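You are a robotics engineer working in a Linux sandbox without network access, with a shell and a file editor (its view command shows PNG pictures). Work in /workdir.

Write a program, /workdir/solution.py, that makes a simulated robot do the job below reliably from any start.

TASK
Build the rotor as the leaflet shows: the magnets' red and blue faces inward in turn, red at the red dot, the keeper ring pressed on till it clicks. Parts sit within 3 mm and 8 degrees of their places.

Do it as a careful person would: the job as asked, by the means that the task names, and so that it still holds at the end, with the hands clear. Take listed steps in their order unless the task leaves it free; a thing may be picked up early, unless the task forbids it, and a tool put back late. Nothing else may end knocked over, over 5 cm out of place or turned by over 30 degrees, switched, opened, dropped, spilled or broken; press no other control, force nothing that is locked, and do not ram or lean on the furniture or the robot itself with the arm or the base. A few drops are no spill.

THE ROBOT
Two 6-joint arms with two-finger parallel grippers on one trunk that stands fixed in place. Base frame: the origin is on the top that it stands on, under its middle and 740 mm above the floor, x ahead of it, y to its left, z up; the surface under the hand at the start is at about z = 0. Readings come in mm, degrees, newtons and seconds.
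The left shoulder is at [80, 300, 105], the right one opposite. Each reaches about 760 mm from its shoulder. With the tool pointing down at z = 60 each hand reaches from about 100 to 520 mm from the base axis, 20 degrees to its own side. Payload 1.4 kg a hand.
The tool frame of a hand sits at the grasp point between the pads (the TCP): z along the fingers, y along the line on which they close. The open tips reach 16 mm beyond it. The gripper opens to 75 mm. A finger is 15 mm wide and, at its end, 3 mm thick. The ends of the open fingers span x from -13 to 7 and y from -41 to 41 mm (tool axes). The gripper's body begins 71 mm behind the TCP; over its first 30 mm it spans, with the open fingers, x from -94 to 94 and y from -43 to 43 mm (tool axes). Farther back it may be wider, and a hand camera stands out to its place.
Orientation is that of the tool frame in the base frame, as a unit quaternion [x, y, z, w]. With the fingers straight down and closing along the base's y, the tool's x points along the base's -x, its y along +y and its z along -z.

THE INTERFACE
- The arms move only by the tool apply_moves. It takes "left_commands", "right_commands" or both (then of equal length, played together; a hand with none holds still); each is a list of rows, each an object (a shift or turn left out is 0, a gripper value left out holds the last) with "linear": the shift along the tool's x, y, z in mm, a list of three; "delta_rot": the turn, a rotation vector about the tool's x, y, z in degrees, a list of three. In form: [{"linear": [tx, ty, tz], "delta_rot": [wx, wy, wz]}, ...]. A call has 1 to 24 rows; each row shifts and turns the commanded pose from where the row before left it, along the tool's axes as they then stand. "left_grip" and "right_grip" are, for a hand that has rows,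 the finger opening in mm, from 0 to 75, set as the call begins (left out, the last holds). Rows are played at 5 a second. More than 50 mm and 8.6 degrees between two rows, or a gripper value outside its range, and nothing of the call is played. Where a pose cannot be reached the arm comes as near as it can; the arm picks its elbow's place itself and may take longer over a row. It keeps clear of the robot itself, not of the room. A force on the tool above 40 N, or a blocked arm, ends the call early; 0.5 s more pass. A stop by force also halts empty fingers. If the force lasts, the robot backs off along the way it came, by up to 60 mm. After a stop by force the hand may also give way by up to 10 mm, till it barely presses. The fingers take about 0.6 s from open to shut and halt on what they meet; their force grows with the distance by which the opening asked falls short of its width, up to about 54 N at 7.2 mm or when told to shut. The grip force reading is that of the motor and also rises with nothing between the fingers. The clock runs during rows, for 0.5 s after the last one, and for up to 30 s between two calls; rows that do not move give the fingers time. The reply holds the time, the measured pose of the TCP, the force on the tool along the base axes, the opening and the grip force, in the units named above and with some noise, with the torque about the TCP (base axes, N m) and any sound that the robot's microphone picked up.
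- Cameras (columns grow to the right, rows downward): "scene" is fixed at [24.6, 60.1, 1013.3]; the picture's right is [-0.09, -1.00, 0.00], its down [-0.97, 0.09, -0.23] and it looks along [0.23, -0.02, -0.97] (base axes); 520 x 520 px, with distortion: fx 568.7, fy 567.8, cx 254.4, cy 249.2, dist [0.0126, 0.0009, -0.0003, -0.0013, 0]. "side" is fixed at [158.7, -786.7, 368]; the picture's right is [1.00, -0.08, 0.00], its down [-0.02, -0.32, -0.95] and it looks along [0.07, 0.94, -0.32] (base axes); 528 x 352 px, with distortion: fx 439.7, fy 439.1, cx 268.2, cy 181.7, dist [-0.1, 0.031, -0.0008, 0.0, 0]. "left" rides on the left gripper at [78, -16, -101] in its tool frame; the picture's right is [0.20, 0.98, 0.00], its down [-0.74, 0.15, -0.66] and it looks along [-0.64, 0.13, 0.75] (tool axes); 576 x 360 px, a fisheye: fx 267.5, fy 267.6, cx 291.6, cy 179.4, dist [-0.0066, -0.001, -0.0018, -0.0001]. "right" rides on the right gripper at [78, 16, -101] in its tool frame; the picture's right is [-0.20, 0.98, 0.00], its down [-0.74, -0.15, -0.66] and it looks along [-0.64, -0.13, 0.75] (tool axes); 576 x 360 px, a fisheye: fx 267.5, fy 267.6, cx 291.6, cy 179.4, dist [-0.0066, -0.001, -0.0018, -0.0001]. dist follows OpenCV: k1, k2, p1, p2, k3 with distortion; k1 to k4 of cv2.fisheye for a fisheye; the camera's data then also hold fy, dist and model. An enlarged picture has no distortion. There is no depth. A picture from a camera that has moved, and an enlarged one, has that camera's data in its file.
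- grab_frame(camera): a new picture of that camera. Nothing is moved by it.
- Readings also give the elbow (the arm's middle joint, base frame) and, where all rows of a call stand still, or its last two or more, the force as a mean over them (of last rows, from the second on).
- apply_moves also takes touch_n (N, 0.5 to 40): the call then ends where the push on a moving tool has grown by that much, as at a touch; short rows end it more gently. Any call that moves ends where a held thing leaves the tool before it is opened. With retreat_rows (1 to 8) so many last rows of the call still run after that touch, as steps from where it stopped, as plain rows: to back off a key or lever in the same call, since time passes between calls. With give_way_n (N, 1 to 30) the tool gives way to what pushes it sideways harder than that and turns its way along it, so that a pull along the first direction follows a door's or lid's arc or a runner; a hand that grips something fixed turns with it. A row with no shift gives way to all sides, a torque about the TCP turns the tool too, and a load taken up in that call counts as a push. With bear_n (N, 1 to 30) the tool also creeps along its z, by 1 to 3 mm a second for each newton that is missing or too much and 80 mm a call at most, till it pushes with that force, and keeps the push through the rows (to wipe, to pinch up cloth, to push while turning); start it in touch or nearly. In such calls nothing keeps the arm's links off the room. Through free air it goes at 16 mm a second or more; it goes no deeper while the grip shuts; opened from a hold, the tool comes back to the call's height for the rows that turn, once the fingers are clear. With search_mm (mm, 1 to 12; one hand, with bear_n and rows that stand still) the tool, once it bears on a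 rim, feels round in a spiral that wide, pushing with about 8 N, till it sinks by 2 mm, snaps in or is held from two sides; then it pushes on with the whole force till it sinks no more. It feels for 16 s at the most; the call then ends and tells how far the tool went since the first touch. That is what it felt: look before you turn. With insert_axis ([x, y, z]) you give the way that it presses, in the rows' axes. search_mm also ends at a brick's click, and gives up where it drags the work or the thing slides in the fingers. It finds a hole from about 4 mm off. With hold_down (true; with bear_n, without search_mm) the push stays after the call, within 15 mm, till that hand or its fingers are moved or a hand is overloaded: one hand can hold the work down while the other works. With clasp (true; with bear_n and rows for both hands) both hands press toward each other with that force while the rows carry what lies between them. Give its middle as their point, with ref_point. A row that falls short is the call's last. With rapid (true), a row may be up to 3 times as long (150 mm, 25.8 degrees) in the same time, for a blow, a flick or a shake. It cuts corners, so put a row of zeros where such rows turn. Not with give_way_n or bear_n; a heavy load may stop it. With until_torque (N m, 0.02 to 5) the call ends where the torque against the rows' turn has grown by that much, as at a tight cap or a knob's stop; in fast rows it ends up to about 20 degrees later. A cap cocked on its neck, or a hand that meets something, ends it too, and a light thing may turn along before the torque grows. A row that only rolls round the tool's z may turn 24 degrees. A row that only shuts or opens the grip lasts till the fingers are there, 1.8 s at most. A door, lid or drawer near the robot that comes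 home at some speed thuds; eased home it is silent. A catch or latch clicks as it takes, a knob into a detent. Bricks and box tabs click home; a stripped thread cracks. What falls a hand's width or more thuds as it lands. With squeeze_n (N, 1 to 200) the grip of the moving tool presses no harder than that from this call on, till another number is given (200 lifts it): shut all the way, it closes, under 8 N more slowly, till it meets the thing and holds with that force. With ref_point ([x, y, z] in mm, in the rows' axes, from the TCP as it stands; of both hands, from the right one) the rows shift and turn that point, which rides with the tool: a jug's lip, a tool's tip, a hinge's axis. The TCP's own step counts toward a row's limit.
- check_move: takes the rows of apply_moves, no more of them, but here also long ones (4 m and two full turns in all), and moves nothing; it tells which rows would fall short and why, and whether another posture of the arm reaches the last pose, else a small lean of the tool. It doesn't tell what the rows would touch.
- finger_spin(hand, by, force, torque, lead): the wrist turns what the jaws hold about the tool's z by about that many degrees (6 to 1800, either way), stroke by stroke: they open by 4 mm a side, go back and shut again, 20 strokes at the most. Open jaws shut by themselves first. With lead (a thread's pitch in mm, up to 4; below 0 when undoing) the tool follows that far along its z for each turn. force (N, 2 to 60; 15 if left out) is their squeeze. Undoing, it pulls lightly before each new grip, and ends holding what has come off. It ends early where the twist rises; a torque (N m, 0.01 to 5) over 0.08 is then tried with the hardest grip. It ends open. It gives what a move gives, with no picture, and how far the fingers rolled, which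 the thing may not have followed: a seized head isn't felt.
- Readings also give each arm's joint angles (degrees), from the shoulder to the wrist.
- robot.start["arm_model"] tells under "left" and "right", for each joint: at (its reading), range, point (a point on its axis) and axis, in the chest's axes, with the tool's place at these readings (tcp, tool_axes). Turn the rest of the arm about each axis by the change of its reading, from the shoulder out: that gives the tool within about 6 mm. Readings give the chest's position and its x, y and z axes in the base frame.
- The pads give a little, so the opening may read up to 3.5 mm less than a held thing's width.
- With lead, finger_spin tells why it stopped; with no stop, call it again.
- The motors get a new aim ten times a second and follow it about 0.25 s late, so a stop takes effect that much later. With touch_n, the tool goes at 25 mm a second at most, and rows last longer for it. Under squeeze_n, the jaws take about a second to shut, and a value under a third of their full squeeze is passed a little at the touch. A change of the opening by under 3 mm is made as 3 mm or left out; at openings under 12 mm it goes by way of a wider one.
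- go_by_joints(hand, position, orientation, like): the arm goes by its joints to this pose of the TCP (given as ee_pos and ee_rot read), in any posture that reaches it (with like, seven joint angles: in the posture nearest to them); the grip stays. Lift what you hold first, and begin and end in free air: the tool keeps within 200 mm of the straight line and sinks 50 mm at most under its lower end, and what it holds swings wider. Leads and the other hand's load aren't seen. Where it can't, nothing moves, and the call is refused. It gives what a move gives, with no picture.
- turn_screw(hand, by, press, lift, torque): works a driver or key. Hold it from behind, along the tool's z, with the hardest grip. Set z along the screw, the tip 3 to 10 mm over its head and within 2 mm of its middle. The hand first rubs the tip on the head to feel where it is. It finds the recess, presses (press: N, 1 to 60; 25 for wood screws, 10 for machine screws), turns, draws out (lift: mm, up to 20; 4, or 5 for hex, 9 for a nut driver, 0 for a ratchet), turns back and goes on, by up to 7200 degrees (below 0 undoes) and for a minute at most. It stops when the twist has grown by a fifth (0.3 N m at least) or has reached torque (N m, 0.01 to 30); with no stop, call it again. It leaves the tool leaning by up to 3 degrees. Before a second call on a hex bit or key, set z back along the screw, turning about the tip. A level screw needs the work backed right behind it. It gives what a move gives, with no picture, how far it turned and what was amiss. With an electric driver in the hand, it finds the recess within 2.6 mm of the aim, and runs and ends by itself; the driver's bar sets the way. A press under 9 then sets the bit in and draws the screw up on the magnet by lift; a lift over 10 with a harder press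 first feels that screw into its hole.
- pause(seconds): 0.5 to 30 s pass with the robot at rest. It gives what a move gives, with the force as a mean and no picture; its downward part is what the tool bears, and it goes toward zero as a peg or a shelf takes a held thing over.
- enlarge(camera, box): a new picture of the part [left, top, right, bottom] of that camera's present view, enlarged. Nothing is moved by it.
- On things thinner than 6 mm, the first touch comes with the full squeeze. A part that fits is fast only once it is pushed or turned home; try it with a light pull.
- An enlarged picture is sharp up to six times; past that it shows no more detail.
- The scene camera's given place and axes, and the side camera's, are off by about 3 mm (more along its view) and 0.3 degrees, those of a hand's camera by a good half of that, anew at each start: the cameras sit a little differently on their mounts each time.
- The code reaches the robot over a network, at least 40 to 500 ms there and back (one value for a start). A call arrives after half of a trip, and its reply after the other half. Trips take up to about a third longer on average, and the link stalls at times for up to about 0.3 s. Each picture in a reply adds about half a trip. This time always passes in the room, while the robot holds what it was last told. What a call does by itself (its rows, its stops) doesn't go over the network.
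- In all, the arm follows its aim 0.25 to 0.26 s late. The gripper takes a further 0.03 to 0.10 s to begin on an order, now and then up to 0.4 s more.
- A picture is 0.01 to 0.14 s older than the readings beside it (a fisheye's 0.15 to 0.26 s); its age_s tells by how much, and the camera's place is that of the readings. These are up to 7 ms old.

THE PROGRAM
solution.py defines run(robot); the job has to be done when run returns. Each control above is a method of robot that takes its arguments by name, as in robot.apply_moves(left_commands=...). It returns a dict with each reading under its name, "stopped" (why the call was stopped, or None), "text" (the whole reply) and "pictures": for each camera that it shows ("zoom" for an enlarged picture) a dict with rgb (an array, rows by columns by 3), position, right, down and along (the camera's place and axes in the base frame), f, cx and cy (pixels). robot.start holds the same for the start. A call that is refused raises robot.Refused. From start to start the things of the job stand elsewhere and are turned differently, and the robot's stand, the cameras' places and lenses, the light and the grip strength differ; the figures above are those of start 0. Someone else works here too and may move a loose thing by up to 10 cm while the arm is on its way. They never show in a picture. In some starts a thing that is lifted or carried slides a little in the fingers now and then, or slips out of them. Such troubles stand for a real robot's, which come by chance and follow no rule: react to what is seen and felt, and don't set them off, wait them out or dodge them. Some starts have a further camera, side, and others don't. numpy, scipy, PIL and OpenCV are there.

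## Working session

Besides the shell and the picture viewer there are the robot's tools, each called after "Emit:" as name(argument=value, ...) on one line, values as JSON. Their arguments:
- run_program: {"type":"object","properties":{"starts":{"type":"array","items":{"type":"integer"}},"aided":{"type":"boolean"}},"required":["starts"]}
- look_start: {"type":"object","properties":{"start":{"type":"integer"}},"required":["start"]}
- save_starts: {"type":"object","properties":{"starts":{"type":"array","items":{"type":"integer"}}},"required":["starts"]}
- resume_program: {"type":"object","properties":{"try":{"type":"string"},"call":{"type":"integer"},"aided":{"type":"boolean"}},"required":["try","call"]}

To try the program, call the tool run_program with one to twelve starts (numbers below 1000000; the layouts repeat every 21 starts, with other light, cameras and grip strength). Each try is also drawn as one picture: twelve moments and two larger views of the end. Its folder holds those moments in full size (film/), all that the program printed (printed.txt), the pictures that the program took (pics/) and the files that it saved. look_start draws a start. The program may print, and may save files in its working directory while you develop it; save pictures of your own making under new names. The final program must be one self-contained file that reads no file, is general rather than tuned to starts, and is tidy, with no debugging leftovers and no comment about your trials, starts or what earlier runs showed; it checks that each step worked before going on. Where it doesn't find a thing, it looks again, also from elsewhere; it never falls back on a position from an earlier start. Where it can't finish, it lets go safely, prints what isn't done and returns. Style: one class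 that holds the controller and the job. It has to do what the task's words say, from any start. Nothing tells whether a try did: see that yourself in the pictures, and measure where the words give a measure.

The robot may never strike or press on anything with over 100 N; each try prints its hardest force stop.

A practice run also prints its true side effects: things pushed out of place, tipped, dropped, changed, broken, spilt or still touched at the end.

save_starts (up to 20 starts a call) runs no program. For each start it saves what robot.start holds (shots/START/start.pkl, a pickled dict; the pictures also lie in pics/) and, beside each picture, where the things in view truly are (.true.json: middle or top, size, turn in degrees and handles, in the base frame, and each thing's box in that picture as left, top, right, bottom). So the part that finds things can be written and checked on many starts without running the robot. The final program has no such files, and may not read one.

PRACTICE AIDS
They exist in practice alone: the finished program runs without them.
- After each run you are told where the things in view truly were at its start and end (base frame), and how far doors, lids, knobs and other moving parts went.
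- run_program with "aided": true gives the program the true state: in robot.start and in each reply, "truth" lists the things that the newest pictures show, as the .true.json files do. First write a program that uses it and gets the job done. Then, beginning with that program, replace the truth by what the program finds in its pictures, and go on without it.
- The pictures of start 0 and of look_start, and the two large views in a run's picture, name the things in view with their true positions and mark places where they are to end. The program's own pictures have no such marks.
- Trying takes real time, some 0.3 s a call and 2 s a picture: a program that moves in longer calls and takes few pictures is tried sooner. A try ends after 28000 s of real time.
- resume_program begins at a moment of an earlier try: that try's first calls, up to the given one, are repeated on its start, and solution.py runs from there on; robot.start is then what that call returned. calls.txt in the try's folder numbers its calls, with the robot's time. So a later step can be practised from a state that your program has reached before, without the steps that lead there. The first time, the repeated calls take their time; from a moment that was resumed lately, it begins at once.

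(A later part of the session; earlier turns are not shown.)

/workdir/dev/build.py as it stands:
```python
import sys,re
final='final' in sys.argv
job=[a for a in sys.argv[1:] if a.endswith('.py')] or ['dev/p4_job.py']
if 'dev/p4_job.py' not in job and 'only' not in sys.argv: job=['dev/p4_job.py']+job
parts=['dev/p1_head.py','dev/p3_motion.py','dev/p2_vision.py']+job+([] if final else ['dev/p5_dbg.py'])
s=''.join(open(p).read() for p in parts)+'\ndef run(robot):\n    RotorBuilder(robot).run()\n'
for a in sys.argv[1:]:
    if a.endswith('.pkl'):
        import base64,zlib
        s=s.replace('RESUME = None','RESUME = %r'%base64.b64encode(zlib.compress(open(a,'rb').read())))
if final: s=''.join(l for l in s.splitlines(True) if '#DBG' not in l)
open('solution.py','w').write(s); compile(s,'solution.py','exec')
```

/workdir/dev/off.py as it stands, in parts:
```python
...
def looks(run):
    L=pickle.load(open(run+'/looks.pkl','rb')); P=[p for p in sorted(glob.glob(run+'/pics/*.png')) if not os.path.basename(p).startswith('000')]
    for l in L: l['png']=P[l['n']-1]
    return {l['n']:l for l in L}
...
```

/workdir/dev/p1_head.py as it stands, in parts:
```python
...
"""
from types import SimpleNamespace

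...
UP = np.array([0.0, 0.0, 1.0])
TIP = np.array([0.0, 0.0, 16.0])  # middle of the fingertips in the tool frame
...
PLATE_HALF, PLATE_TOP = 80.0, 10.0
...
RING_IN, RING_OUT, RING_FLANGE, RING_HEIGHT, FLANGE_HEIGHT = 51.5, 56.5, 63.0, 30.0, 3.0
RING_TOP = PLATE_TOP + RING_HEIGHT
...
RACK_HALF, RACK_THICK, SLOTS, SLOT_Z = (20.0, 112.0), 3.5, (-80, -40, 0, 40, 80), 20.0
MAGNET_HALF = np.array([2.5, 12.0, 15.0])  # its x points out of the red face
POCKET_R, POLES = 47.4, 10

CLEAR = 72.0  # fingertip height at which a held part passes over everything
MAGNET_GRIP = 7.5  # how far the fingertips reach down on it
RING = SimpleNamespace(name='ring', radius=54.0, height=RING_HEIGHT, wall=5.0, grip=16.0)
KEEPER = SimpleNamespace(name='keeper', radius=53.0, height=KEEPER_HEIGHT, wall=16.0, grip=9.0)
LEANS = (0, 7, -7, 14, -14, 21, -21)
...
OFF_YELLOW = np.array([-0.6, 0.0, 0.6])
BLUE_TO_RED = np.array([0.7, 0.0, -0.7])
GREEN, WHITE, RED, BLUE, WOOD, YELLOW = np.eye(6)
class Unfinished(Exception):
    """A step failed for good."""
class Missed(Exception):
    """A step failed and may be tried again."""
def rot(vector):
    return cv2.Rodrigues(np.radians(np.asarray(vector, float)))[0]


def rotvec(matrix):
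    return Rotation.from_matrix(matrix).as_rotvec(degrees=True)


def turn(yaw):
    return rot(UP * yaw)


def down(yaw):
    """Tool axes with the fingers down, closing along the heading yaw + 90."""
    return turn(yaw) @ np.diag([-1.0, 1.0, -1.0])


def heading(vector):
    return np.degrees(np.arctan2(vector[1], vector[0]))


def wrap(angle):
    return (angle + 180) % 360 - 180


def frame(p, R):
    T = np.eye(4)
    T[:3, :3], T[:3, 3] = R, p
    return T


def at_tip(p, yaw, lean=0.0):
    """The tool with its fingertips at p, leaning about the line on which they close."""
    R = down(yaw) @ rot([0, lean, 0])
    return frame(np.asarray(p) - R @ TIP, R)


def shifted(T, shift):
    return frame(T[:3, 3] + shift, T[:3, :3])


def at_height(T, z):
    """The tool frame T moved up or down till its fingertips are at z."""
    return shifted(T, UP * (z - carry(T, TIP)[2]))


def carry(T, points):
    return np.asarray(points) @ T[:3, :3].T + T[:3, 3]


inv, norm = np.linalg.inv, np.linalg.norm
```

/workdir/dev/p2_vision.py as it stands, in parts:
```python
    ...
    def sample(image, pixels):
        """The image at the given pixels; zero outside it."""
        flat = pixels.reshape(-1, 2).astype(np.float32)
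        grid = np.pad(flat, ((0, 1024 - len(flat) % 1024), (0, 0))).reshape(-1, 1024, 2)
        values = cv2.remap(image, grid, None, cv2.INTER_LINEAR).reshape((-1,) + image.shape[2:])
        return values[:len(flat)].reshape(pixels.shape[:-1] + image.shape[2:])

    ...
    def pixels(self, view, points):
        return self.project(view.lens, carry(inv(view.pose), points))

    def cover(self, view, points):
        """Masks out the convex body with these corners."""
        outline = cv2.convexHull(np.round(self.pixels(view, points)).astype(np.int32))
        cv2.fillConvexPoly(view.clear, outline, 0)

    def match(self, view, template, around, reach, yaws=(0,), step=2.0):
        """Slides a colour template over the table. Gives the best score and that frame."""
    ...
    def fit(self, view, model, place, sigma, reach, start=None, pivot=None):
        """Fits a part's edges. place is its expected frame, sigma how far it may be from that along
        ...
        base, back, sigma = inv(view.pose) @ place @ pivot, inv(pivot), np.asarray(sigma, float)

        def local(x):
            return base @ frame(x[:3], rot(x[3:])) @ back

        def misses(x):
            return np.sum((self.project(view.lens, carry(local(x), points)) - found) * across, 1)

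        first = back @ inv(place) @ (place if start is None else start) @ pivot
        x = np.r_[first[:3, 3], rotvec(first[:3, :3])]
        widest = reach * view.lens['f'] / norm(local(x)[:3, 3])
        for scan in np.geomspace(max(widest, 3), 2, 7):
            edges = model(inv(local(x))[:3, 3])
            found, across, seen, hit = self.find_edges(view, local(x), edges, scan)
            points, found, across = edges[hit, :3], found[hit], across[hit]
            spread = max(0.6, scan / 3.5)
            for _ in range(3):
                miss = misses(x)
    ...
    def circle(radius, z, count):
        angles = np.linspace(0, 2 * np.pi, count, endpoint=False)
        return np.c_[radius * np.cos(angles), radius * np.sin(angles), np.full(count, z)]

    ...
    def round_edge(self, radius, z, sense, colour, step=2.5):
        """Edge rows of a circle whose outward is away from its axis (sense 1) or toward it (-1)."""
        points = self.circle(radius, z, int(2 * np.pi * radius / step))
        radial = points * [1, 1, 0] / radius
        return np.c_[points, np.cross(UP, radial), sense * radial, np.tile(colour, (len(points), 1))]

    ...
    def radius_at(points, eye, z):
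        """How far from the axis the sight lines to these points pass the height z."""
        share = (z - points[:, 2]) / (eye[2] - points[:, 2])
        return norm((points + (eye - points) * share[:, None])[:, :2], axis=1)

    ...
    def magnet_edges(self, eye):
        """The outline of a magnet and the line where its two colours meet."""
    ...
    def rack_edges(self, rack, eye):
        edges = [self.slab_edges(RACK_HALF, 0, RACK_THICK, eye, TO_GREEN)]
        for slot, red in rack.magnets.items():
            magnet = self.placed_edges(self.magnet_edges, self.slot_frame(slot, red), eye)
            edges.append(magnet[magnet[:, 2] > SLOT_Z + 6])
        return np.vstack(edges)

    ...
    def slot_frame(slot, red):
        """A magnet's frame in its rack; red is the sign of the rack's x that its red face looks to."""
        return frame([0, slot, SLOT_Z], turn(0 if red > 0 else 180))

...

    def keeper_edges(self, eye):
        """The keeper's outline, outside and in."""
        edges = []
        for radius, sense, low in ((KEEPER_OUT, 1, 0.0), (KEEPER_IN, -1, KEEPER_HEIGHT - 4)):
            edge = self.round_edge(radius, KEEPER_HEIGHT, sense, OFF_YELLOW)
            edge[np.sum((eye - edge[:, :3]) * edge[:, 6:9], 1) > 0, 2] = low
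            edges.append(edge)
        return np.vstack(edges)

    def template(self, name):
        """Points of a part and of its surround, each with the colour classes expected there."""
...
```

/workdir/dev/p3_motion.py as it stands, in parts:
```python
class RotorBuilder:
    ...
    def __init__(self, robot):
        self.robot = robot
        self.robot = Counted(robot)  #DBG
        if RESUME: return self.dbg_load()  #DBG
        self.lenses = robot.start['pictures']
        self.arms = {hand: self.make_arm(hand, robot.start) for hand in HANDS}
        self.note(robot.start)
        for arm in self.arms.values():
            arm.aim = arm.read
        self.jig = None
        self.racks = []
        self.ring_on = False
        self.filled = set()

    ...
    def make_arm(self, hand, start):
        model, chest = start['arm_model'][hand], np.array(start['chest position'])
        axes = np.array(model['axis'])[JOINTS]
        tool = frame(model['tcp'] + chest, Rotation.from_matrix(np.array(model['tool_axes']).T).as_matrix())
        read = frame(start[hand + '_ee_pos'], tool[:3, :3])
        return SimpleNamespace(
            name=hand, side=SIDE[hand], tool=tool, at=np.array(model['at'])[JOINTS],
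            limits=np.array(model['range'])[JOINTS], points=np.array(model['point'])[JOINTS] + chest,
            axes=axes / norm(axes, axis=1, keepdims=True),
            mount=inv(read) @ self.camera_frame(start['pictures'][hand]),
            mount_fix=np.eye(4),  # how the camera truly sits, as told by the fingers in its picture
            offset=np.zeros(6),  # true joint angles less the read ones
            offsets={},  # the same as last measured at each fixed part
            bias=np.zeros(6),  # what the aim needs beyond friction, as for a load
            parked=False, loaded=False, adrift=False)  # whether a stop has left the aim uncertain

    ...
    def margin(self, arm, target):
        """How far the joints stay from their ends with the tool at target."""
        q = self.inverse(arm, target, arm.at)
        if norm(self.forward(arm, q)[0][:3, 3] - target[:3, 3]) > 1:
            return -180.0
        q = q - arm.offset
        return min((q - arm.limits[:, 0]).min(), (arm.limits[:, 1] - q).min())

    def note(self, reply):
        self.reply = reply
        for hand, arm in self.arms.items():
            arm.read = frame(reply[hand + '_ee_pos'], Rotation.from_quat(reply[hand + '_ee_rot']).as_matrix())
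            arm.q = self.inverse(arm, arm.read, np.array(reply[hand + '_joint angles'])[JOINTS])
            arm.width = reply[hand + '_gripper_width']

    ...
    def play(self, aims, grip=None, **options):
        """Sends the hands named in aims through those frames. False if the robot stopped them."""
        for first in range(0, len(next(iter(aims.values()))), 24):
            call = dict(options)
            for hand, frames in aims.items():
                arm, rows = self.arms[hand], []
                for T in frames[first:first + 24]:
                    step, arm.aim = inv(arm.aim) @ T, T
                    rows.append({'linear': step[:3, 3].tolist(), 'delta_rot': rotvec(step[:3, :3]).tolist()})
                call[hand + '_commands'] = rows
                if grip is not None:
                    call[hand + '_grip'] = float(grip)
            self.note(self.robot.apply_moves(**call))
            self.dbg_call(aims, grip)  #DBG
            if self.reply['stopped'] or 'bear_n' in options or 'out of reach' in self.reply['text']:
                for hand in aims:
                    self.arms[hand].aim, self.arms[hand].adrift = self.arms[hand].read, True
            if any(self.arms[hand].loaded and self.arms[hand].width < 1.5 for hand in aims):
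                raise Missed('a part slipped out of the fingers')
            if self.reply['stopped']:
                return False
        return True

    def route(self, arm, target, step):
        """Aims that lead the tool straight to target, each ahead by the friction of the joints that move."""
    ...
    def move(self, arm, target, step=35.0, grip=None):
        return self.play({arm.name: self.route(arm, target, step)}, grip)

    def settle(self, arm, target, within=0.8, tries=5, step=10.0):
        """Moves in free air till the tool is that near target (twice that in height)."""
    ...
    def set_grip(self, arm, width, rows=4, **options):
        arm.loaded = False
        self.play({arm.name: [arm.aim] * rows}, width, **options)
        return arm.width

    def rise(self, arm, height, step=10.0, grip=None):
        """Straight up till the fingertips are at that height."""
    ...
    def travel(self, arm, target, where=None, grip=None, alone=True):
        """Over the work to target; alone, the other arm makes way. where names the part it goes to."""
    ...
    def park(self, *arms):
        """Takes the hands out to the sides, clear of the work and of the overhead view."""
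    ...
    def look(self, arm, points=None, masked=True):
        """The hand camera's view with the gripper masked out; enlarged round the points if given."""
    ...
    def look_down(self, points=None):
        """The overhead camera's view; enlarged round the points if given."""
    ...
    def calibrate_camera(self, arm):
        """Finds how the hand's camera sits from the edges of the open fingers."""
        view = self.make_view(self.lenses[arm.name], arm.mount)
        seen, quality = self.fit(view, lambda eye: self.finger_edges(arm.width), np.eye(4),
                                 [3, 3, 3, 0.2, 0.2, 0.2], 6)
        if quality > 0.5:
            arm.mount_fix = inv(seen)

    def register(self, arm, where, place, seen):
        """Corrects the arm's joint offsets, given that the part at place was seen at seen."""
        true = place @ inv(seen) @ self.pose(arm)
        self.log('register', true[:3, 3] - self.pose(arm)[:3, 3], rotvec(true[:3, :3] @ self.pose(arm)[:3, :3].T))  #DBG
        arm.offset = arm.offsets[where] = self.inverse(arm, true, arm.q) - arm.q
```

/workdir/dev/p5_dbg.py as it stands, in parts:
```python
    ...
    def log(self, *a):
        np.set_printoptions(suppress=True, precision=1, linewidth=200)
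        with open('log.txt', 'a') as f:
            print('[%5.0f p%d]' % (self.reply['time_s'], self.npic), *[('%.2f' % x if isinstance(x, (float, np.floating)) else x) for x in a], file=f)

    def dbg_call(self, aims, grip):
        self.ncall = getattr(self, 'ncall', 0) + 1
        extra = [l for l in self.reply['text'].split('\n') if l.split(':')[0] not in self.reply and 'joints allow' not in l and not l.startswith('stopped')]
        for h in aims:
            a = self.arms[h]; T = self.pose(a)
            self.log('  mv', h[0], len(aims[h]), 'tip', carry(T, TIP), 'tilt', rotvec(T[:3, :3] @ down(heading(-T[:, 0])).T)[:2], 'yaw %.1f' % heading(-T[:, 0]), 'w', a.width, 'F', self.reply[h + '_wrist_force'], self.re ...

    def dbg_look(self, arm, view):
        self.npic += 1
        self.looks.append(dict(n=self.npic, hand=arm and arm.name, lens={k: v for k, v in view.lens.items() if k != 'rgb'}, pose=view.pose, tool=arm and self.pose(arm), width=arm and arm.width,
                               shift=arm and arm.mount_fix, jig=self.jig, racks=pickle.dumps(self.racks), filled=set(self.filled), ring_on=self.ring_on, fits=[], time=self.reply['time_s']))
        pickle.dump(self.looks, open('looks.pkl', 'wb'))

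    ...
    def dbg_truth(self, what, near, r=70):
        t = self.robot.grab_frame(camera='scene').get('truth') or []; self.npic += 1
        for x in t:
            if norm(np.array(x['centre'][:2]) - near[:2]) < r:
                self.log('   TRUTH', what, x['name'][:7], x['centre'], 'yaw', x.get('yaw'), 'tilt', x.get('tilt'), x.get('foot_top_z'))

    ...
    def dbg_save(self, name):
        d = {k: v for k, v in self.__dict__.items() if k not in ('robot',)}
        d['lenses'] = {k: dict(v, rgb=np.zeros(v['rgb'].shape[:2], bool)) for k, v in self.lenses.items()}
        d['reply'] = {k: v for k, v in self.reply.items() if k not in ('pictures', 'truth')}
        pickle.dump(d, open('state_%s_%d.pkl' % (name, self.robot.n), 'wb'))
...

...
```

View /workdir/dev/m.png

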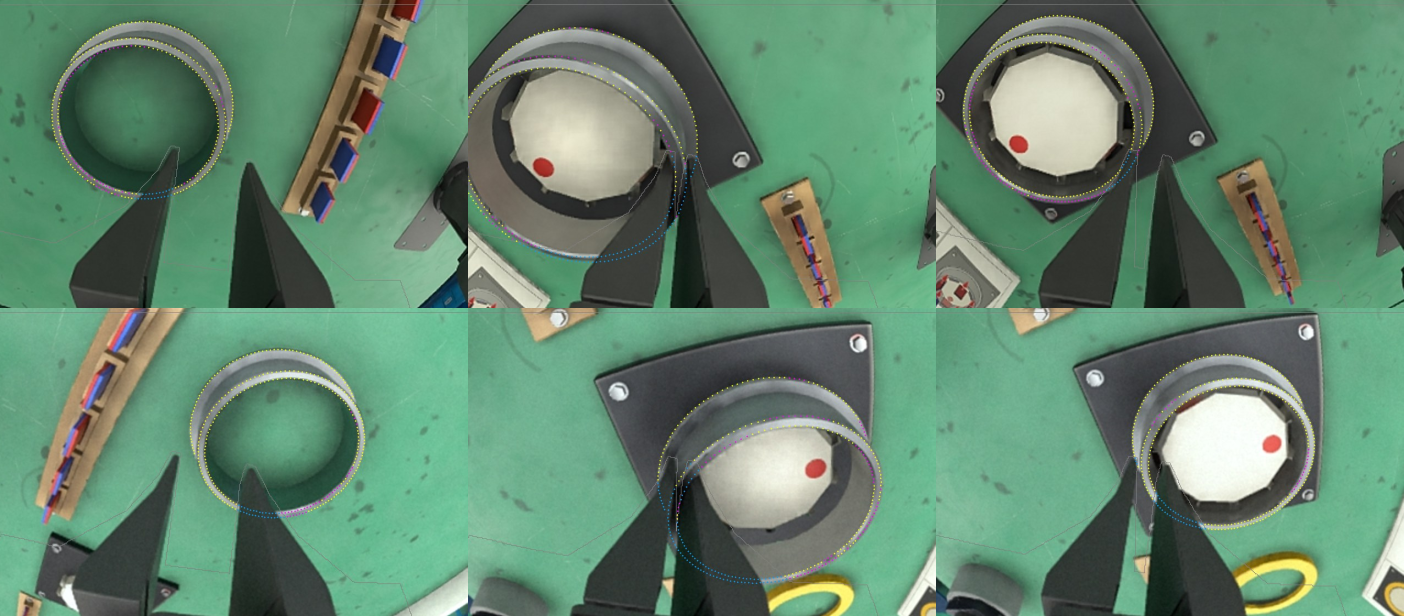

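```bash
cd /workdir; cp dev/p4_job.py dev/old_p4.py; cat > dev/p4_job.py <<'E'

    # ------------------------------------------------------------------ finding the parts

    def views(self):
        """Views of the table: from above, then from the hands at several places."""
        self.park(*self.arms.values())
        yield self.look_down()
        for arm in self.arms.values():
            for y, yaw in ((400, 30), (260, 0), (140, -30)):
                self.travel(arm, at_tip([290, arm.side * y, 150], arm.side * yaw, -15))
                yield self.look(arm)

    def find(self, name, around, reach, yaws=(0,), step=2.0):
        """The frame of a part on the table, and the view that shows it best."""
        best = (-1.0,)
        for view in self.views():
            best = max(best, (*self.match(view, self.template(name), around, reach, yaws, step), view), key=first)
            self.log('find', name, best[0], best[1][:3, 3])  #DBG
            if best[0] > 0.75:
                break
        if best[0] < 0.55:
            raise Missed(f'the {name} is not seen')
        return best[1]

    def find_jig(self):
        place = self.find('jig', (350, 0), 300, range(0, 360, 10), 3.0)
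        self.park(*self.arms.values())
        view = self.look_down(carry(place, self.circle(100, 0, 8)))
        seen, quality = self.fit(view, self.jig_edges, place, [5, 5, 0.05, 0.01, 0.01, 5], 6)
        self.jig = frame(seen[:3, 3] * [1, 1, 0], turn(heading(seen[:, 0]))) if quality > 0.4 else place
        self.log('jig', quality, self.jig[:3, 3], heading(self.jig[:, 0]))  #DBG

    def find_rack(self, side):
        place = self.find('rack', self.jig[:2, 3] + [-50, side * 230], 160, range(-12, 13, 3))
        rack = SimpleNamespace(name=f'rack {side}', place=place, magnets={})
        view = self.count_magnets(rack)
        seen, quality = self.fit(view, lambda eye: self.rack_edges(rack, eye), place, [4, 4, 0.05, 0.01, 0.01, 3], 5)
        if quality > 0.4:
            rack.place = frame(seen[:3, 3] * [1, 1, 0], turn(heading(seen[:, 0])))
        self.log('rack', quality, rack.place[:3, 3], heading(rack.place[:, 0]), rack.magnets)  #DBG
        self.racks.append(rack)

    def count_magnets(self, rack):
        """Notes which slots of the rack hold a magnet, and which way round."""
        self.park(*self.arms.values())
        view = self.look_down(carry(rack.place, [[0, -RACK_HALF[1], 0], [0, RACK_HALF[1], 0]]))
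        sides = {slot: self.red_side(view, rack.place @ self.slot_frame(slot, 1)) for slot in SLOTS}
        rack.magnets = {slot: red for slot, red in sides.items() if red}
        return view

    def red_side(self, view, place):
        """To which side of place's x a standing magnet shows its red face; 0 if there is none."""
        x = np.arange(-12, 12.1, 0.4)
        grid = np.stack(np.meshgrid(x, np.linspace(-7, 7, 8), [MAGNET_HALF[2]], indexing='ij'), -1)[:, :, 0]
        classes = self.sample(view.classes[:, :, 2:4].copy(), self.pixels(view, carry(place, grid)))
        red, blue = (classes.mean(1).T + 1) * 0.2
        self.log('red_side', red.sum(), blue.sum(), red @ x / (red.sum() + 1e-6), blue @ x / (blue.sum() + 1e-6))  #DBG
        if red.sum() + blue.sum() < 2.5:
            return 0
        if min(red.sum(), blue.sum()) < 0.2:
            return int(np.sign(carry(inv(place), view.pose[:3, 3])[0] * (red.sum() - blue.sum())))
        return int(np.sign(red @ x / red.sum() - blue @ x / blue.sum()))

    def sight(self, arm, view, where, place, model):
        """Corrects the arm's pose by a fixed part in its picture, searching wider as needed. False if it isn't seen."""
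        def searches():
            if where in arm.offsets:
                yield 5, None, [4, 4, 4, 1, 1, 1]
            if arm.offsets:
                yield 11, None, [8, 8, 7, 1.5, 1.5, 2]
            yaws = heading(place[:, 0]) + np.arange(-8, 9, 4)
            yield 8, self.match(view, self.template(where.split()[0]), place[:2, 3], 36, yaws)[1], [20, 20, 20, 6, 6, 6]

        best = (0.55, None)
        for reach, start, sigma in searches():
            best = max(best, self.fit(view, model, place, sigma, reach, start, self.pose(arm)[:3, 3])[::-1], key=first)
            if best[0] > 0.8:
                break
        if best[1] is not None:
            self.register(arm, where, place, best[1])
        return best[1] is not None

    def see_jig(self, arm, view=None):
        return self.sight(arm, view or self.look(arm), 'jig', self.jig, self.jig_edges)

    def see_rack(self, arm, rack, view=None):
        return self.sight(arm, view or self.look(arm), rack.name, rack.place, lambda eye: self.rack_edges(rack, eye))

    def meet_jig(self, arm):
        """The arm's first look at the jig, which tells how far its readings are off."""
        way = (self.jig[:3, 3] - arm.points[0]) * [1, 1, 0]
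        for short, z in ((45, 100), (70, 120), (20, 90)):
            spot = self.jig[:3, 3] - way / norm(way) * short + UP * z
            poses = [(self.strain(arm, at_tip(spot, heading(way), -lean), 10) + lean, lean) for lean in range(0, 45, 5)]
            self.travel(arm, at_tip(spot, heading(way), -min(poses)[1]))
            if self.see_jig(arm):
                return
        raise Unfinished(f'the {arm.name} hand does not see the jig')

    # ------------------------------------------------------------------ holding

    def take(self, arm, where, place, grip, thickness):
        """Goes down on the part at place and lifts it. Gives its frame in the tool."""
        self.move(arm, shifted(place @ grip, UP), 4)
        self.set_grip(arm, 0, 6)
        if not max(2.0, thickness - 4) < arm.width < thickness + 4:
            raise Missed('the fingers did not close on the part')
        held, arm.load = inv(self.pose(arm)) @ place, (where, self.pose(arm))
        self.rise(arm, CLEAR, 7)
        return held

    def see_held(self, arm, view, model, held, sigma):
        """The held part's frame in the tool, measured anew: it may have slid or swung between the pads."""
        tool, pads, best = self.pose(arm), TIP - [0, 0, 4], (0.45, held)
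        for slide, swing in ((0, 0), (4, 0), (2, 10), (2, -10), (8, 0), (3, 22), (3, -22), (4, 36), (4, -36)):
            R = rot([0, swing, 0])
            guess = frame(pads - R @ pads + [0, 0, slide], R) @ held
            seen, quality = self.fit(view, lambda eye: model(eye, guess), tool @ guess, sigma, 5, None, carry(tool, TIP))
            best = max(best, (quality - 0.1 * (slide > 0), inv(tool) @ seen), key=first)
            if best[0] > (0.62 if model == self.held_ring_edges else 0.8):
                break
        self.log('held', best[0], 'moved', (inv(held) @ best[1])[:3, 3], rotvec((inv(held) @ best[1])[:3, :3]))  #DBG
        return best[1]

    def line_up(self, arm, held, goal, see):
        """Brings the held part to goal till the pictures agree. see measures the part and the place below it."""
        held, sighted = see(held)
        for _ in range(5):
            self.settle(arm, goal @ inv(held), 0.9, 3)
            held, sighted = see(held)
            miss = (self.pose(arm) @ held)[:3, 3] - goal[:3, 3]
            self.log('line_up', miss, sighted)  #DBG
            if sighted and norm(miss * [1, 1, 0.3]) < 1.2:
                break
        if not sighted:
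            raise Missed('the place for the held part is not seen')
        return held

    def let_go(self):
        """Sets what a hand holds back where it was taken, and lifts the hands clear."""
        for arm in self.arms.values():
            if arm.load:
                where, pose = arm.load
                try:
                    self.travel(arm, at_height(pose, CLEAR), where)
                    self.settle(arm, shifted(pose, UP * 16))
                    self.move(arm, pose, 3)
                except Missed:
                    pass
            if not arm.parked:
                self.release(arm, arm.width + 12)

    def release(self, arm, width):
        """Opens the fingers where they are and lifts them clear."""
        arm.load = None
        if abs(arm.bias).max() > 0.8:
            arm.bias[:] = 0
            self.move(arm, self.pose(arm))
        self.set_grip(arm, min(width, 75))
        self.rise(arm, CLEAR)

    # ------------------------------------------------------------------ the steel ring and the keeper

    def strain(self, arm, pose, margin=6.0):
        """A cost for the joints coming nearer to their ends than margin."""
        return 20 * max(0, margin - self.margin(arm, pose))

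    def crowding(self, spot):
        """A cost for fingers at that spot being near a rack or the jig."""
        gaps = [norm(np.maximum(abs(carry(inv(place), spot)[:2]) - half, 0))
                for place, half in [(self.jig, PLATE_HALF)] + [(rack.place, RACK_HALF) for rack in self.racks]]
        return 2 * max(0, 45 - min(gaps))

    def plan_round(self, part, centre):
        """The arm, its grip on the part's wall, and the part's yaws at centre and on the jig that suit that grip."""
        options = []
        for arm, yaw, lean in product(self.arms.values(), (90, -90), LEANS[:5]):
            # A finger widens toward its back, so the middle of its hold lies behind its tip.
            ahead = down(yaw)[:, 0] * 0.43 * part.grip
            grip = at_tip(ahead + [part.radius, 0, part.height - part.grip], yaw, lean)
            facing = heading(arm.points[0] - centre)
            take = min((self.strain(arm, at_height(frame(centre, turn(facing + aside)) @ grip, CLEAR))
                        + self.crowding(centre + turn(facing + aside)[:, 0] * part.radius)
                        + abs(aside) / 15, facing + aside) for aside in range(-90, 91, 30))
            # On the jig the inner finger has to come down at a pocket, between the ribs.
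            facing = heading(arm.points[0] - self.jig[:3, 3])
            turns = heading(self.jig[:, 0]) + 36 * np.arange(POLES) - heading(carry(grip, TIP)) * (part is RING)
            put = min((self.strain(arm, at_height(frame(self.jig[:3, 3], turn(angle)) @ grip, CLEAR))
                       + abs(wrap(angle - facing)) / 15, angle) for angle in turns if abs(wrap(angle - facing)) < 100)
            cost = take[0] + put[0] + lean ** 2 / 10 + norm((arm.points[0] - centre)[:2]) / 100
            options.append((cost, arm, grip, take[1], put[1]))
        self.log('plan', part.name, *[x for o in [min(options, key=first)] for x in (o[0], o[1].name, o[3], o[4])])  #DBG
        return min(options, key=first)[1:]

    def see_round(self, arm, part, place):
        """The frame of the part that lies on the table near place; corrects the arm's height and tilt by it."""
        view, yaw = self.look(arm), heading(place[:, 0])
        score, start = self.match(view, self.template(part.name), place[:2, 3], 40, [yaw])
        model = self.ring_edges if part is RING else self.keeper_edges
        seen, quality = self.fit(view, model, start, [5, 5, 4, 0.7, 0.7, 0.01], 4)
        self.log('see', part.name, score, quality, seen[:3, 3] - place[:3, 3])  #DBG
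        if score < 0.5 or quality < 0.4:
            raise Missed(f'the {part.name} is no longer where it was')
        place = frame(seen[:3, 3] * [1, 1, 0], turn(yaw))
        self.register(arm, part.name, place, seen)
        return place

    def held_ring_edges(self, eye, held=None):
        return self.steel_edges(eye)

    def held_keeper_edges(self, eye, held=None):
        return self.keeper_edges(eye)

    def cover_round(self, view, part, place):
        inner = part.radius - part.wall / 2 - 1
        outer = part.radius + part.wall / 2 + 1
        foot = RING_FLANGE + 1 if part is RING else outer
        section = [[inner, 0, 0], [inner, 0, part.height + 1], [outer, 0, part.height + 1], [foot, 0, 3], [foot, 0, 0]]
        for k in range(24):
            self.cover(view, carry(place, np.vstack([section @ turn(15 * j) for j in (k, k + 1)])))

    def see_on_jig(self, arm, part, goal):
        """The frame of the ring or the keeper as it lies on the jig, and whether that is its seat."""
        view = self.look(arm)
        model = self.steel_edges if part is RING else self.keeper_edges
        self.see_jig(arm, view)
        seen, quality = self.fit(view, model, goal, [3, 3, 4, 4, 4, 0.01], 5)
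        off, tilt = seen[:3, 3] - goal[:3, 3], np.degrees(norm(seen[:2, 2]))
        self.log('on jig', part.name, quality, off, tilt)  #DBG
        return seen, quality > 0.5 and norm(off[:2]) < 2.5 and off[2] < 3 and tilt < 2.5

    def mount(self, part):
        """Puts the ring or the keeper on the jig, holding it by its wall."""
        model = self.held_ring_edges if part is RING else self.held_keeper_edges

        def see(held):
            view = self.look(arm)
            held = self.see_held(arm, view, model, held, [2, 2, 2, 3, 3, 0.01])
            self.cover_round(view, part, self.pose(arm) @ held)
            return held, self.see_jig(arm, view)

        centre = self.find(part.name, (350, 0), 520)[:3, 3]
        arm, grip, bearing, yaw = self.plan_round(part, centre)
        place, goal = frame(centre, turn(bearing)), frame(self.jig[:3, 3] + UP * part.seat, turn(yaw))
        self.travel(arm, at_height(place @ grip, CLEAR), grip=part.wall + 28)
        place = self.see_round(arm, part, place)
        self.settle(arm, at_height(place @ grip, part.height + 12), 2)
        place = self.see_round(arm, part, place)
        self.settle(arm, at_height(place @ grip, part.height + 10), 1.5)
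        held = self.take(arm, part.name, place, grip, part.wall + 0.5)
        self.settle(arm, at_height(place @ grip, CLEAR), 4)
        self.travel(arm, at_height(goal @ inv(held), CLEAR), 'jig')
        for _ in range(4):
            held = self.line_up(arm, held, shifted(goal, UP * part.hover), see)
            self.dbg_truth('hover', self.jig[:3, 3], 20)  #DBG
            self.move(arm, shifted(goal, UP * -3) @ inv(held), 3)
            self.log(part.name, 'at', (inv(goal) @ self.pose(arm) @ held)[:3, 3])  #DBG
            if (self.pose(arm) @ held)[2, 3] - part.seat < 0.33 * part.hover:
                break
            self.rise(arm, CLEAR - 10, 5)
        else:
            raise Missed(f'the {part.name} does not go down on the jig')
        self.release(arm, part.wall + 8)
        self.ring_on = True
        self.dbg_truth('free', self.jig[:3, 3], 20)  #DBG
        if not self.see_on_jig(arm, part, goal)[1]:
            self.log('NOT SEATED')  #DBG

    def plan_press(self):
        """Tool frames that put the shut fingers on opposite sides of the keeper, leaning away from each other."""
        options = []
        for bearing in range(50, 131, 10):
            cost, poses = abs(bearing - 90) / 5, {}
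            for hand, arm in self.arms.items():
                out, ways = turn(bearing)[:, 0] * arm.side, []
                for yaw, lean in product((bearing - 90, bearing + 90), (12, 17, 22, 27)):
                    R = rot(np.cross(UP, out) * lean) @ down(yaw)
                    pose = frame(self.jig[:3, 3] + out * PRESS_R + UP * (KEEPER.seat + KEEPER.height) - R @ TIP, R)
                    ways.append((self.strain(arm, at_height(pose, CLEAR), 7) + lean, pose))
                extra, poses[hand] = min(ways, key=first)
                cost += extra
            options.append((cost, poses, bearing))
        self.log('plan press', *min(options, key=first)[::2])  #DBG
        return min(options, key=first)[1]

    def press_keeper(self):
        """Presses the keeper down evenly with both hands, ever harder, till it clicks."""
        poses = self.plan_press()
        for arm in sorted(self.arms.values(), key=lambda arm: arm.parked):
            pose = poses[arm.name]
            self.travel(arm, at_height(pose, CLEAR), 'jig', 0, alone=False)
            self.line_up(arm, inv(pose) @ self.jig, shifted(self.jig, UP * 7), lambda held: (held, self.see_jig(arm)))
        self.sounds = ''
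        self.play({hand: self.route(arm, poses[hand], 4)[-2:] for hand, arm in self.arms.items()})
        for force in (5, 8, 11, 15, 19, 24):
            pressed = self.play({hand: [arm.aim] * 15 for hand, arm in self.arms.items()}, bear_n=force)
            lowest = min(carry(self.pose(arm), TIP)[2] for arm in self.arms.values())
            if 'click' in self.sounds or not pressed or lowest < KEEPER.seat + 6:
                break
        for _ in range(5):
            if min(carry(self.pose(arm), TIP)[2] for arm in self.arms.values()) < 56:
                self.play({hand: [shifted(arm.aim, arm.aim[:3, 2] * -5 * k) for k in (1, 2, 3)]
                           for hand, arm in self.arms.items()})
        for arm in self.arms.values():
            self.rise(arm, CLEAR)
        self.dbg_truth('pressed', self.jig[:3, 3], 20)  #DBG
        if not self.see_on_jig(arm, KEEPER, shifted(self.jig, UP * KEEPER.seat))[1]:
            self.log('NOT SEATED')  #DBG
        if 'click' not in self.sounds:
            raise Missed('the keeper has not clicked')

    # ------------------------------------------------------------------ the magnets

    def pocket_frame(self, pocket, radius=POCKET_R):
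        """Where the magnet of that pocket belongs: red face inward at the dot and at every second one."""
        return self.jig @ frame(turn(36 * pocket) @ [radius, 0, PLATE_TOP + MAGNET_HALF[2]],
                                turn(36 * pocket + (0 if pocket % 2 else 180)))

    def plan_magnets(self):
        """Gives each empty pocket a magnet, an arm and a grip with which both ends of the way are in reach."""
        pockets = [k for k in ORDER if k not in self.filled]
        sources = [(rack, slot) for rack in self.racks for slot in rack.magnets]
        if len(sources) < len(pockets):
            raise Missed('a magnet is missing from the racks')
        grips = [(arm, lean, at_tip(UP * (MAGNET_HALF[2] - MAGNET_GRIP), yaw, lean))
                 for arm, yaw, lean in product(self.arms.values(), (90, -90), LEANS)]

        def strains(places):
            return np.array([[self.strain(arm, at_height(place @ grip, CLEAR)) for arm, _, grip in grips]
                             for place in places])

        cost = (strains(map(self.pocket_frame, pockets))[:, None] + [lean ** 2 / 20 for _, lean, _ in grips]
                + strains(rack.place @ self.slot_frame(slot, rack.magnets[slot]) for rack, slot in sources))
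        self.plan = {pockets[i]: (*grips[cost[i, j].argmin()][::2], *sources[j])
                     for i, j in zip(*linear_sum_assignment(cost.min(2)))}
        self.log('plan', *['%d:%s%d(%.0f)' % (pockets[i], grips[cost[i, j].argmin()][0].name[0], grips[cost[i, j].argmin()][1], cost[i, j].min()) for i, j in zip(*linear_sum_assignment(cost.min(2)))])  #DBG

    def take_magnet(self, arm, grip, rack, slot):
        place = rack.place @ self.slot_frame(slot, rack.magnets[slot])
        self.travel(arm, at_height(place @ grip, CLEAR), rack.name, 24)
        self.see_rack(arm, rack)
        self.settle(arm, at_height(place @ grip, 45), 2)
        if not self.see_rack(arm, rack):
            raise Missed('the rack is not seen from the hand')
        self.settle(arm, at_height(place @ grip, 42), 1.0)
        del rack.magnets[slot]
        return self.take(arm, rack.name, place, grip, 2 * MAGNET_HALF[0])

    def held_magnet_edges(self, eye, held):
        """The edges of a held magnet that the fingers leave in sight."""
        edges = self.magnet_edges(eye)
        points, camera = carry(held, edges[:, :3]), carry(held, eye)
        at_fingers = points + (camera - points) * (7 - points[:, :1]) / (camera[0] - points[:, :1])
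        return edges[(points[:, 0] > 7) | (at_fingers[:, 2] > TIP[2] + 1)]

    def see_pocket(self, arm, pocket):
        """How far the pocket's magnet stands above its seat; None if it isn't seen there."""
        def top_edges(eye):
            edges = self.magnet_edges(eye)
            return edges[edges[:, 2] > MAGNET_HALF[2] - 5]

        self.see_jig(arm)
        place, best = self.pocket_frame(pocket), (0.5, None)
        view = self.look(arm, carry(place, self.circle(32, 20, 6)))
        for height in (0, 6, 12):
            seen, quality = self.fit(view, top_edges, shifted(place, UP * height), [1, 0.5, 5, 0.5, 0.5, 0.5], 4)
            best = max(best, (quality, seen[2, 3] - place[2, 3]), key=first)
            if best[0] > 0.75:
                break
        self.log('pocket', pocket, *best)  #DBG
        return best[1]

    def insert_magnet(self, arm, held, pocket):
        """Lowers the held magnet a little inside the ring's rim, then outward into the pocket, and lets it drop home."""
        def see(held):
            outline = np.vstack([self.circle(20, z, 6) for z in (-18, 18)])
            close = self.look(arm, carry(self.pose(arm) @ held, outline), masked=False)
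            held = self.see_held(arm, close, self.held_magnet_edges, held, [1, 2, 2, 5, 1, 1])
            view = self.look(arm)
            self.cover(view, carry(self.pose(arm) @ held, np.array(list(product((-1, 1), repeat=3))) * (MAGNET_HALF + 1)))
            return held, self.see_jig(arm, view)

        def proud():
            return (self.pose(arm) @ held)[2, 3] - goal[2, 3]

        entry, goal = self.pocket_frame(pocket, POCKET_R - 1.8), self.pocket_frame(pocket)
        self.travel(arm, at_height(entry @ inv(held), CLEAR), 'jig')
        for _ in range(4):
            held = self.line_up(arm, held, shifted(entry, UP * 35), see)
            self.move(arm, shifted(entry, UP * 20) @ inv(held), 4)
            self.log('mid', (inv(goal) @ self.pose(arm) @ held)[:3, 3])  #DBG
            if proud() < 26:
                self.move(arm, at_height(goal @ inv(held), RING_TOP + 1.5), 3)
                self.log('low', (inv(goal) @ self.pose(arm) @ held)[:3, 3], carry(self.pose(arm), TIP)[2])  #DBG
                if carry(self.pose(arm), TIP)[2] < RING_TOP + 4.5 or proud() < 9:
                    return self.release(arm, 14)
            self.log('BLOCKED')  #DBG
            self.rise(arm, CLEAR - 4, 5)
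        raise Missed('a magnet does not go into its pocket')

    def fit_magnet(self, pocket):
        if pocket not in self.plan:
            for rack in self.racks:
                self.count_magnets(rack)
            self.plan_magnets()
        arm, grip, rack, slot = self.plan.pop(pocket)
        self.insert_magnet(arm, self.take_magnet(arm, grip, rack, slot), pocket)
        self.filled.add(pocket)
        self.set_grip(arm, 30, 2)
        proud = self.see_pocket(arm, pocket)
        if proud is None or proud > 2.5:
            self.log('NOT SEATED')  #DBG
            self.dbg_truth('free', self.jig[:3, 3])  #DBG

    # ------------------------------------------------------------------ the job

    def persist(self, step, *arguments):
        """Does a step; after a miss lets go and does it again."""
        for _ in range(5):
            try:
                return step(*arguments)
            except Missed as miss:
                reason = str(miss)
                self.log('MISSED', reason)  #DBG
                self.dbg_save('missed')  #DBG
                self.let_go()
        raise Unfinished(reason)

    def run(self):
        try:
            for arm in self.arms.values():
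                self.calibrate_camera(arm)
            self.persist(self.find_jig)
            for side in (1, -1):
                self.persist(self.find_rack, side)
            for hand in ('right', 'left'):
                self.meet_jig(self.arms[hand])
            self.persist(self.mount, RING)
            self.dbg_save('magnets')  #DBG
            for pocket in ORDER:
                self.persist(self.fit_magnet, pocket)
            self.dbg_save('keeper')  #DBG
            self.persist(self.mount, KEEPER)
            self.persist(self.press_keeper)
            print('The rotor is built.')
        except Unfinished as reason:
            print('Not done:', reason)
        self.park(*self.arms.values())
E
python3 - <<'E'
p='dev/p1_head.py'; s=open(p).read()
s=s.replace("from types import","from itertools import product\nfrom operator import itemgetter\nfrom types import")
s=s.replace("inv, norm = np.linalg.inv, np.linalg.norm","inv, norm, first = np.linalg.inv, np.linalg.norm, itemgetter(0)")
s=s.replace("wall=5.0, grip=16.0)","wall=5.0, grip=16.0, seat=PLATE_TOP, hover=22.0)").replace("wall=16.0, grip=9.0)","wall=16.0, grip=9.0, seat=35.0, hover=10.0)\nPRESS_R = 48.5  # where the fingertips press on the keeper")
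s=s.replace("POCKET_R, POLES = 47.4, 10","POCKET_R, POLES = 47.4, 10\nORDER = (0, 2, 4, 6, 8, 1, 3, 5, 7, 9)  # the pockets as the leaflet fills them; 0 is at the red dot")
s=s.replace("BLUE_TO_RED =","OFF_STEEL = np.array([-0.5, 0.0, -0.5])\nBLUE_TO_RED =")
open(p,'w').write(s)
p='dev/p2_vision.py'; s=open(p).read()
s=s.replace("    def keeper_edges(self, eye):",'''    def steel_edges(self, eye):
        """The steel ring before any ground: the edges of its light rim and flange."""
        flange = self.round_edge(RING_FLANGE, FLANGE_HEIGHT - 1, 1, OFF_STEEL)
        return np.vstack([self.round_edge(RING_IN + 0.4, RING_HEIGHT, -1, OFF_STEEL),
                          self.round_edge(RING_OUT - 0.2, RING_HEIGHT, 1, OFF_STEEL),
                          flange[self.radius_at(flange[:, :3], eye, RING_HEIGHT) > RING_OUT + 1.5]])

    def keeper_edges(self, eye):''')
s=s.replace("        first = back @ inv(place) @ (place if start is None else start) @ pivot\n        x = np.r_[first[:3, 3], rotvec(first[:3, :3])]","        begin = back @ inv(place) @ (place if start is None else start) @ pivot\n        x = np.r_[begin[:3, 3], rotvec(begin[:3, :3])]")
open(p,'w').write(s)
p='dev/p3_motion.py'; s=open(p).read()
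s=s.replace("parked=False, loaded=False, adrift=False)","load=None,  # where the held part was taken, and the tool's frame there\n            parked=False, adrift=False)")
s=s.replace("""            if any(self.arms[hand].loaded and self.arms[hand].width < 1.5 for hand in aims):
                raise Missed('a part slipped out of the fingers')
""","""            for arm in self.arms.values():
                if arm.load and arm.width < 1.5:
                    arm.load = None
                    raise Missed('a part slipped out of the fingers')
""")
s=s.replace("        arm.loaded = False\n","")
s=s.replace("for first in range(0, len(next(iter(aims.values()))), 24):","for begin in range(0, len(next(iter(aims.values()))), 24):").replace("frames[first:first + 24]","frames[begin:begin + 24]")
s=s.replace("        self.reply = reply\n","        self.reply = reply\n        self.sounds += str(reply.get('heard', ''))\n")
s=s.replace("        self.lenses = robot.start['pictures']\n","        self.lenses = robot.start['pictures']\n        self.sounds = ''\n        self.plan = {}\n")
open(p,'w').write(s)
p='dev/p5_dbg.py'; s=open(p).read()
a=s.index("        extra = ["); b=s.index("        for h in aims:")
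s=s[:a]+"""        std = ('ee_pos', 'ee_rot', 'wrist_force', 'moment', 'gripper_', 'joint angles', 'elbow', 'chest', 'time_s', 'joints allow', 'mean force', 'stopped')
        extra = ['!!' + l for l in self.reply['text'].split('\\n') if l and not any(k in l.split(':')[0] for k in std)]
"""+s[b:]
s=s.replace("        t = self.robot.grab_frame(camera='scene').get('truth') or []; self.npic += 1\n","        if 'truth' not in self.reply: return\n        t = self.robot.grab_frame(camera='scene').get('truth') or []; self.npic += 1\n")
s=s.replace("        pickle.dump(self.looks, open('looks.pkl', 'wb'))","        pickle.dump(self.looks[:-1] if self.npic % 5 else self.looks, open('looks.pkl', 'wb'))")
open(p,'w').write(s)
E
python3 dev/build.py; python3 -m pyflakes solution.py 2>/dev/null | head; du -sh runs; df -h . | tail -1; nproc
```

```text
381M	runs
/dev/vda        252G  1.8G   80G   3% /
2
```

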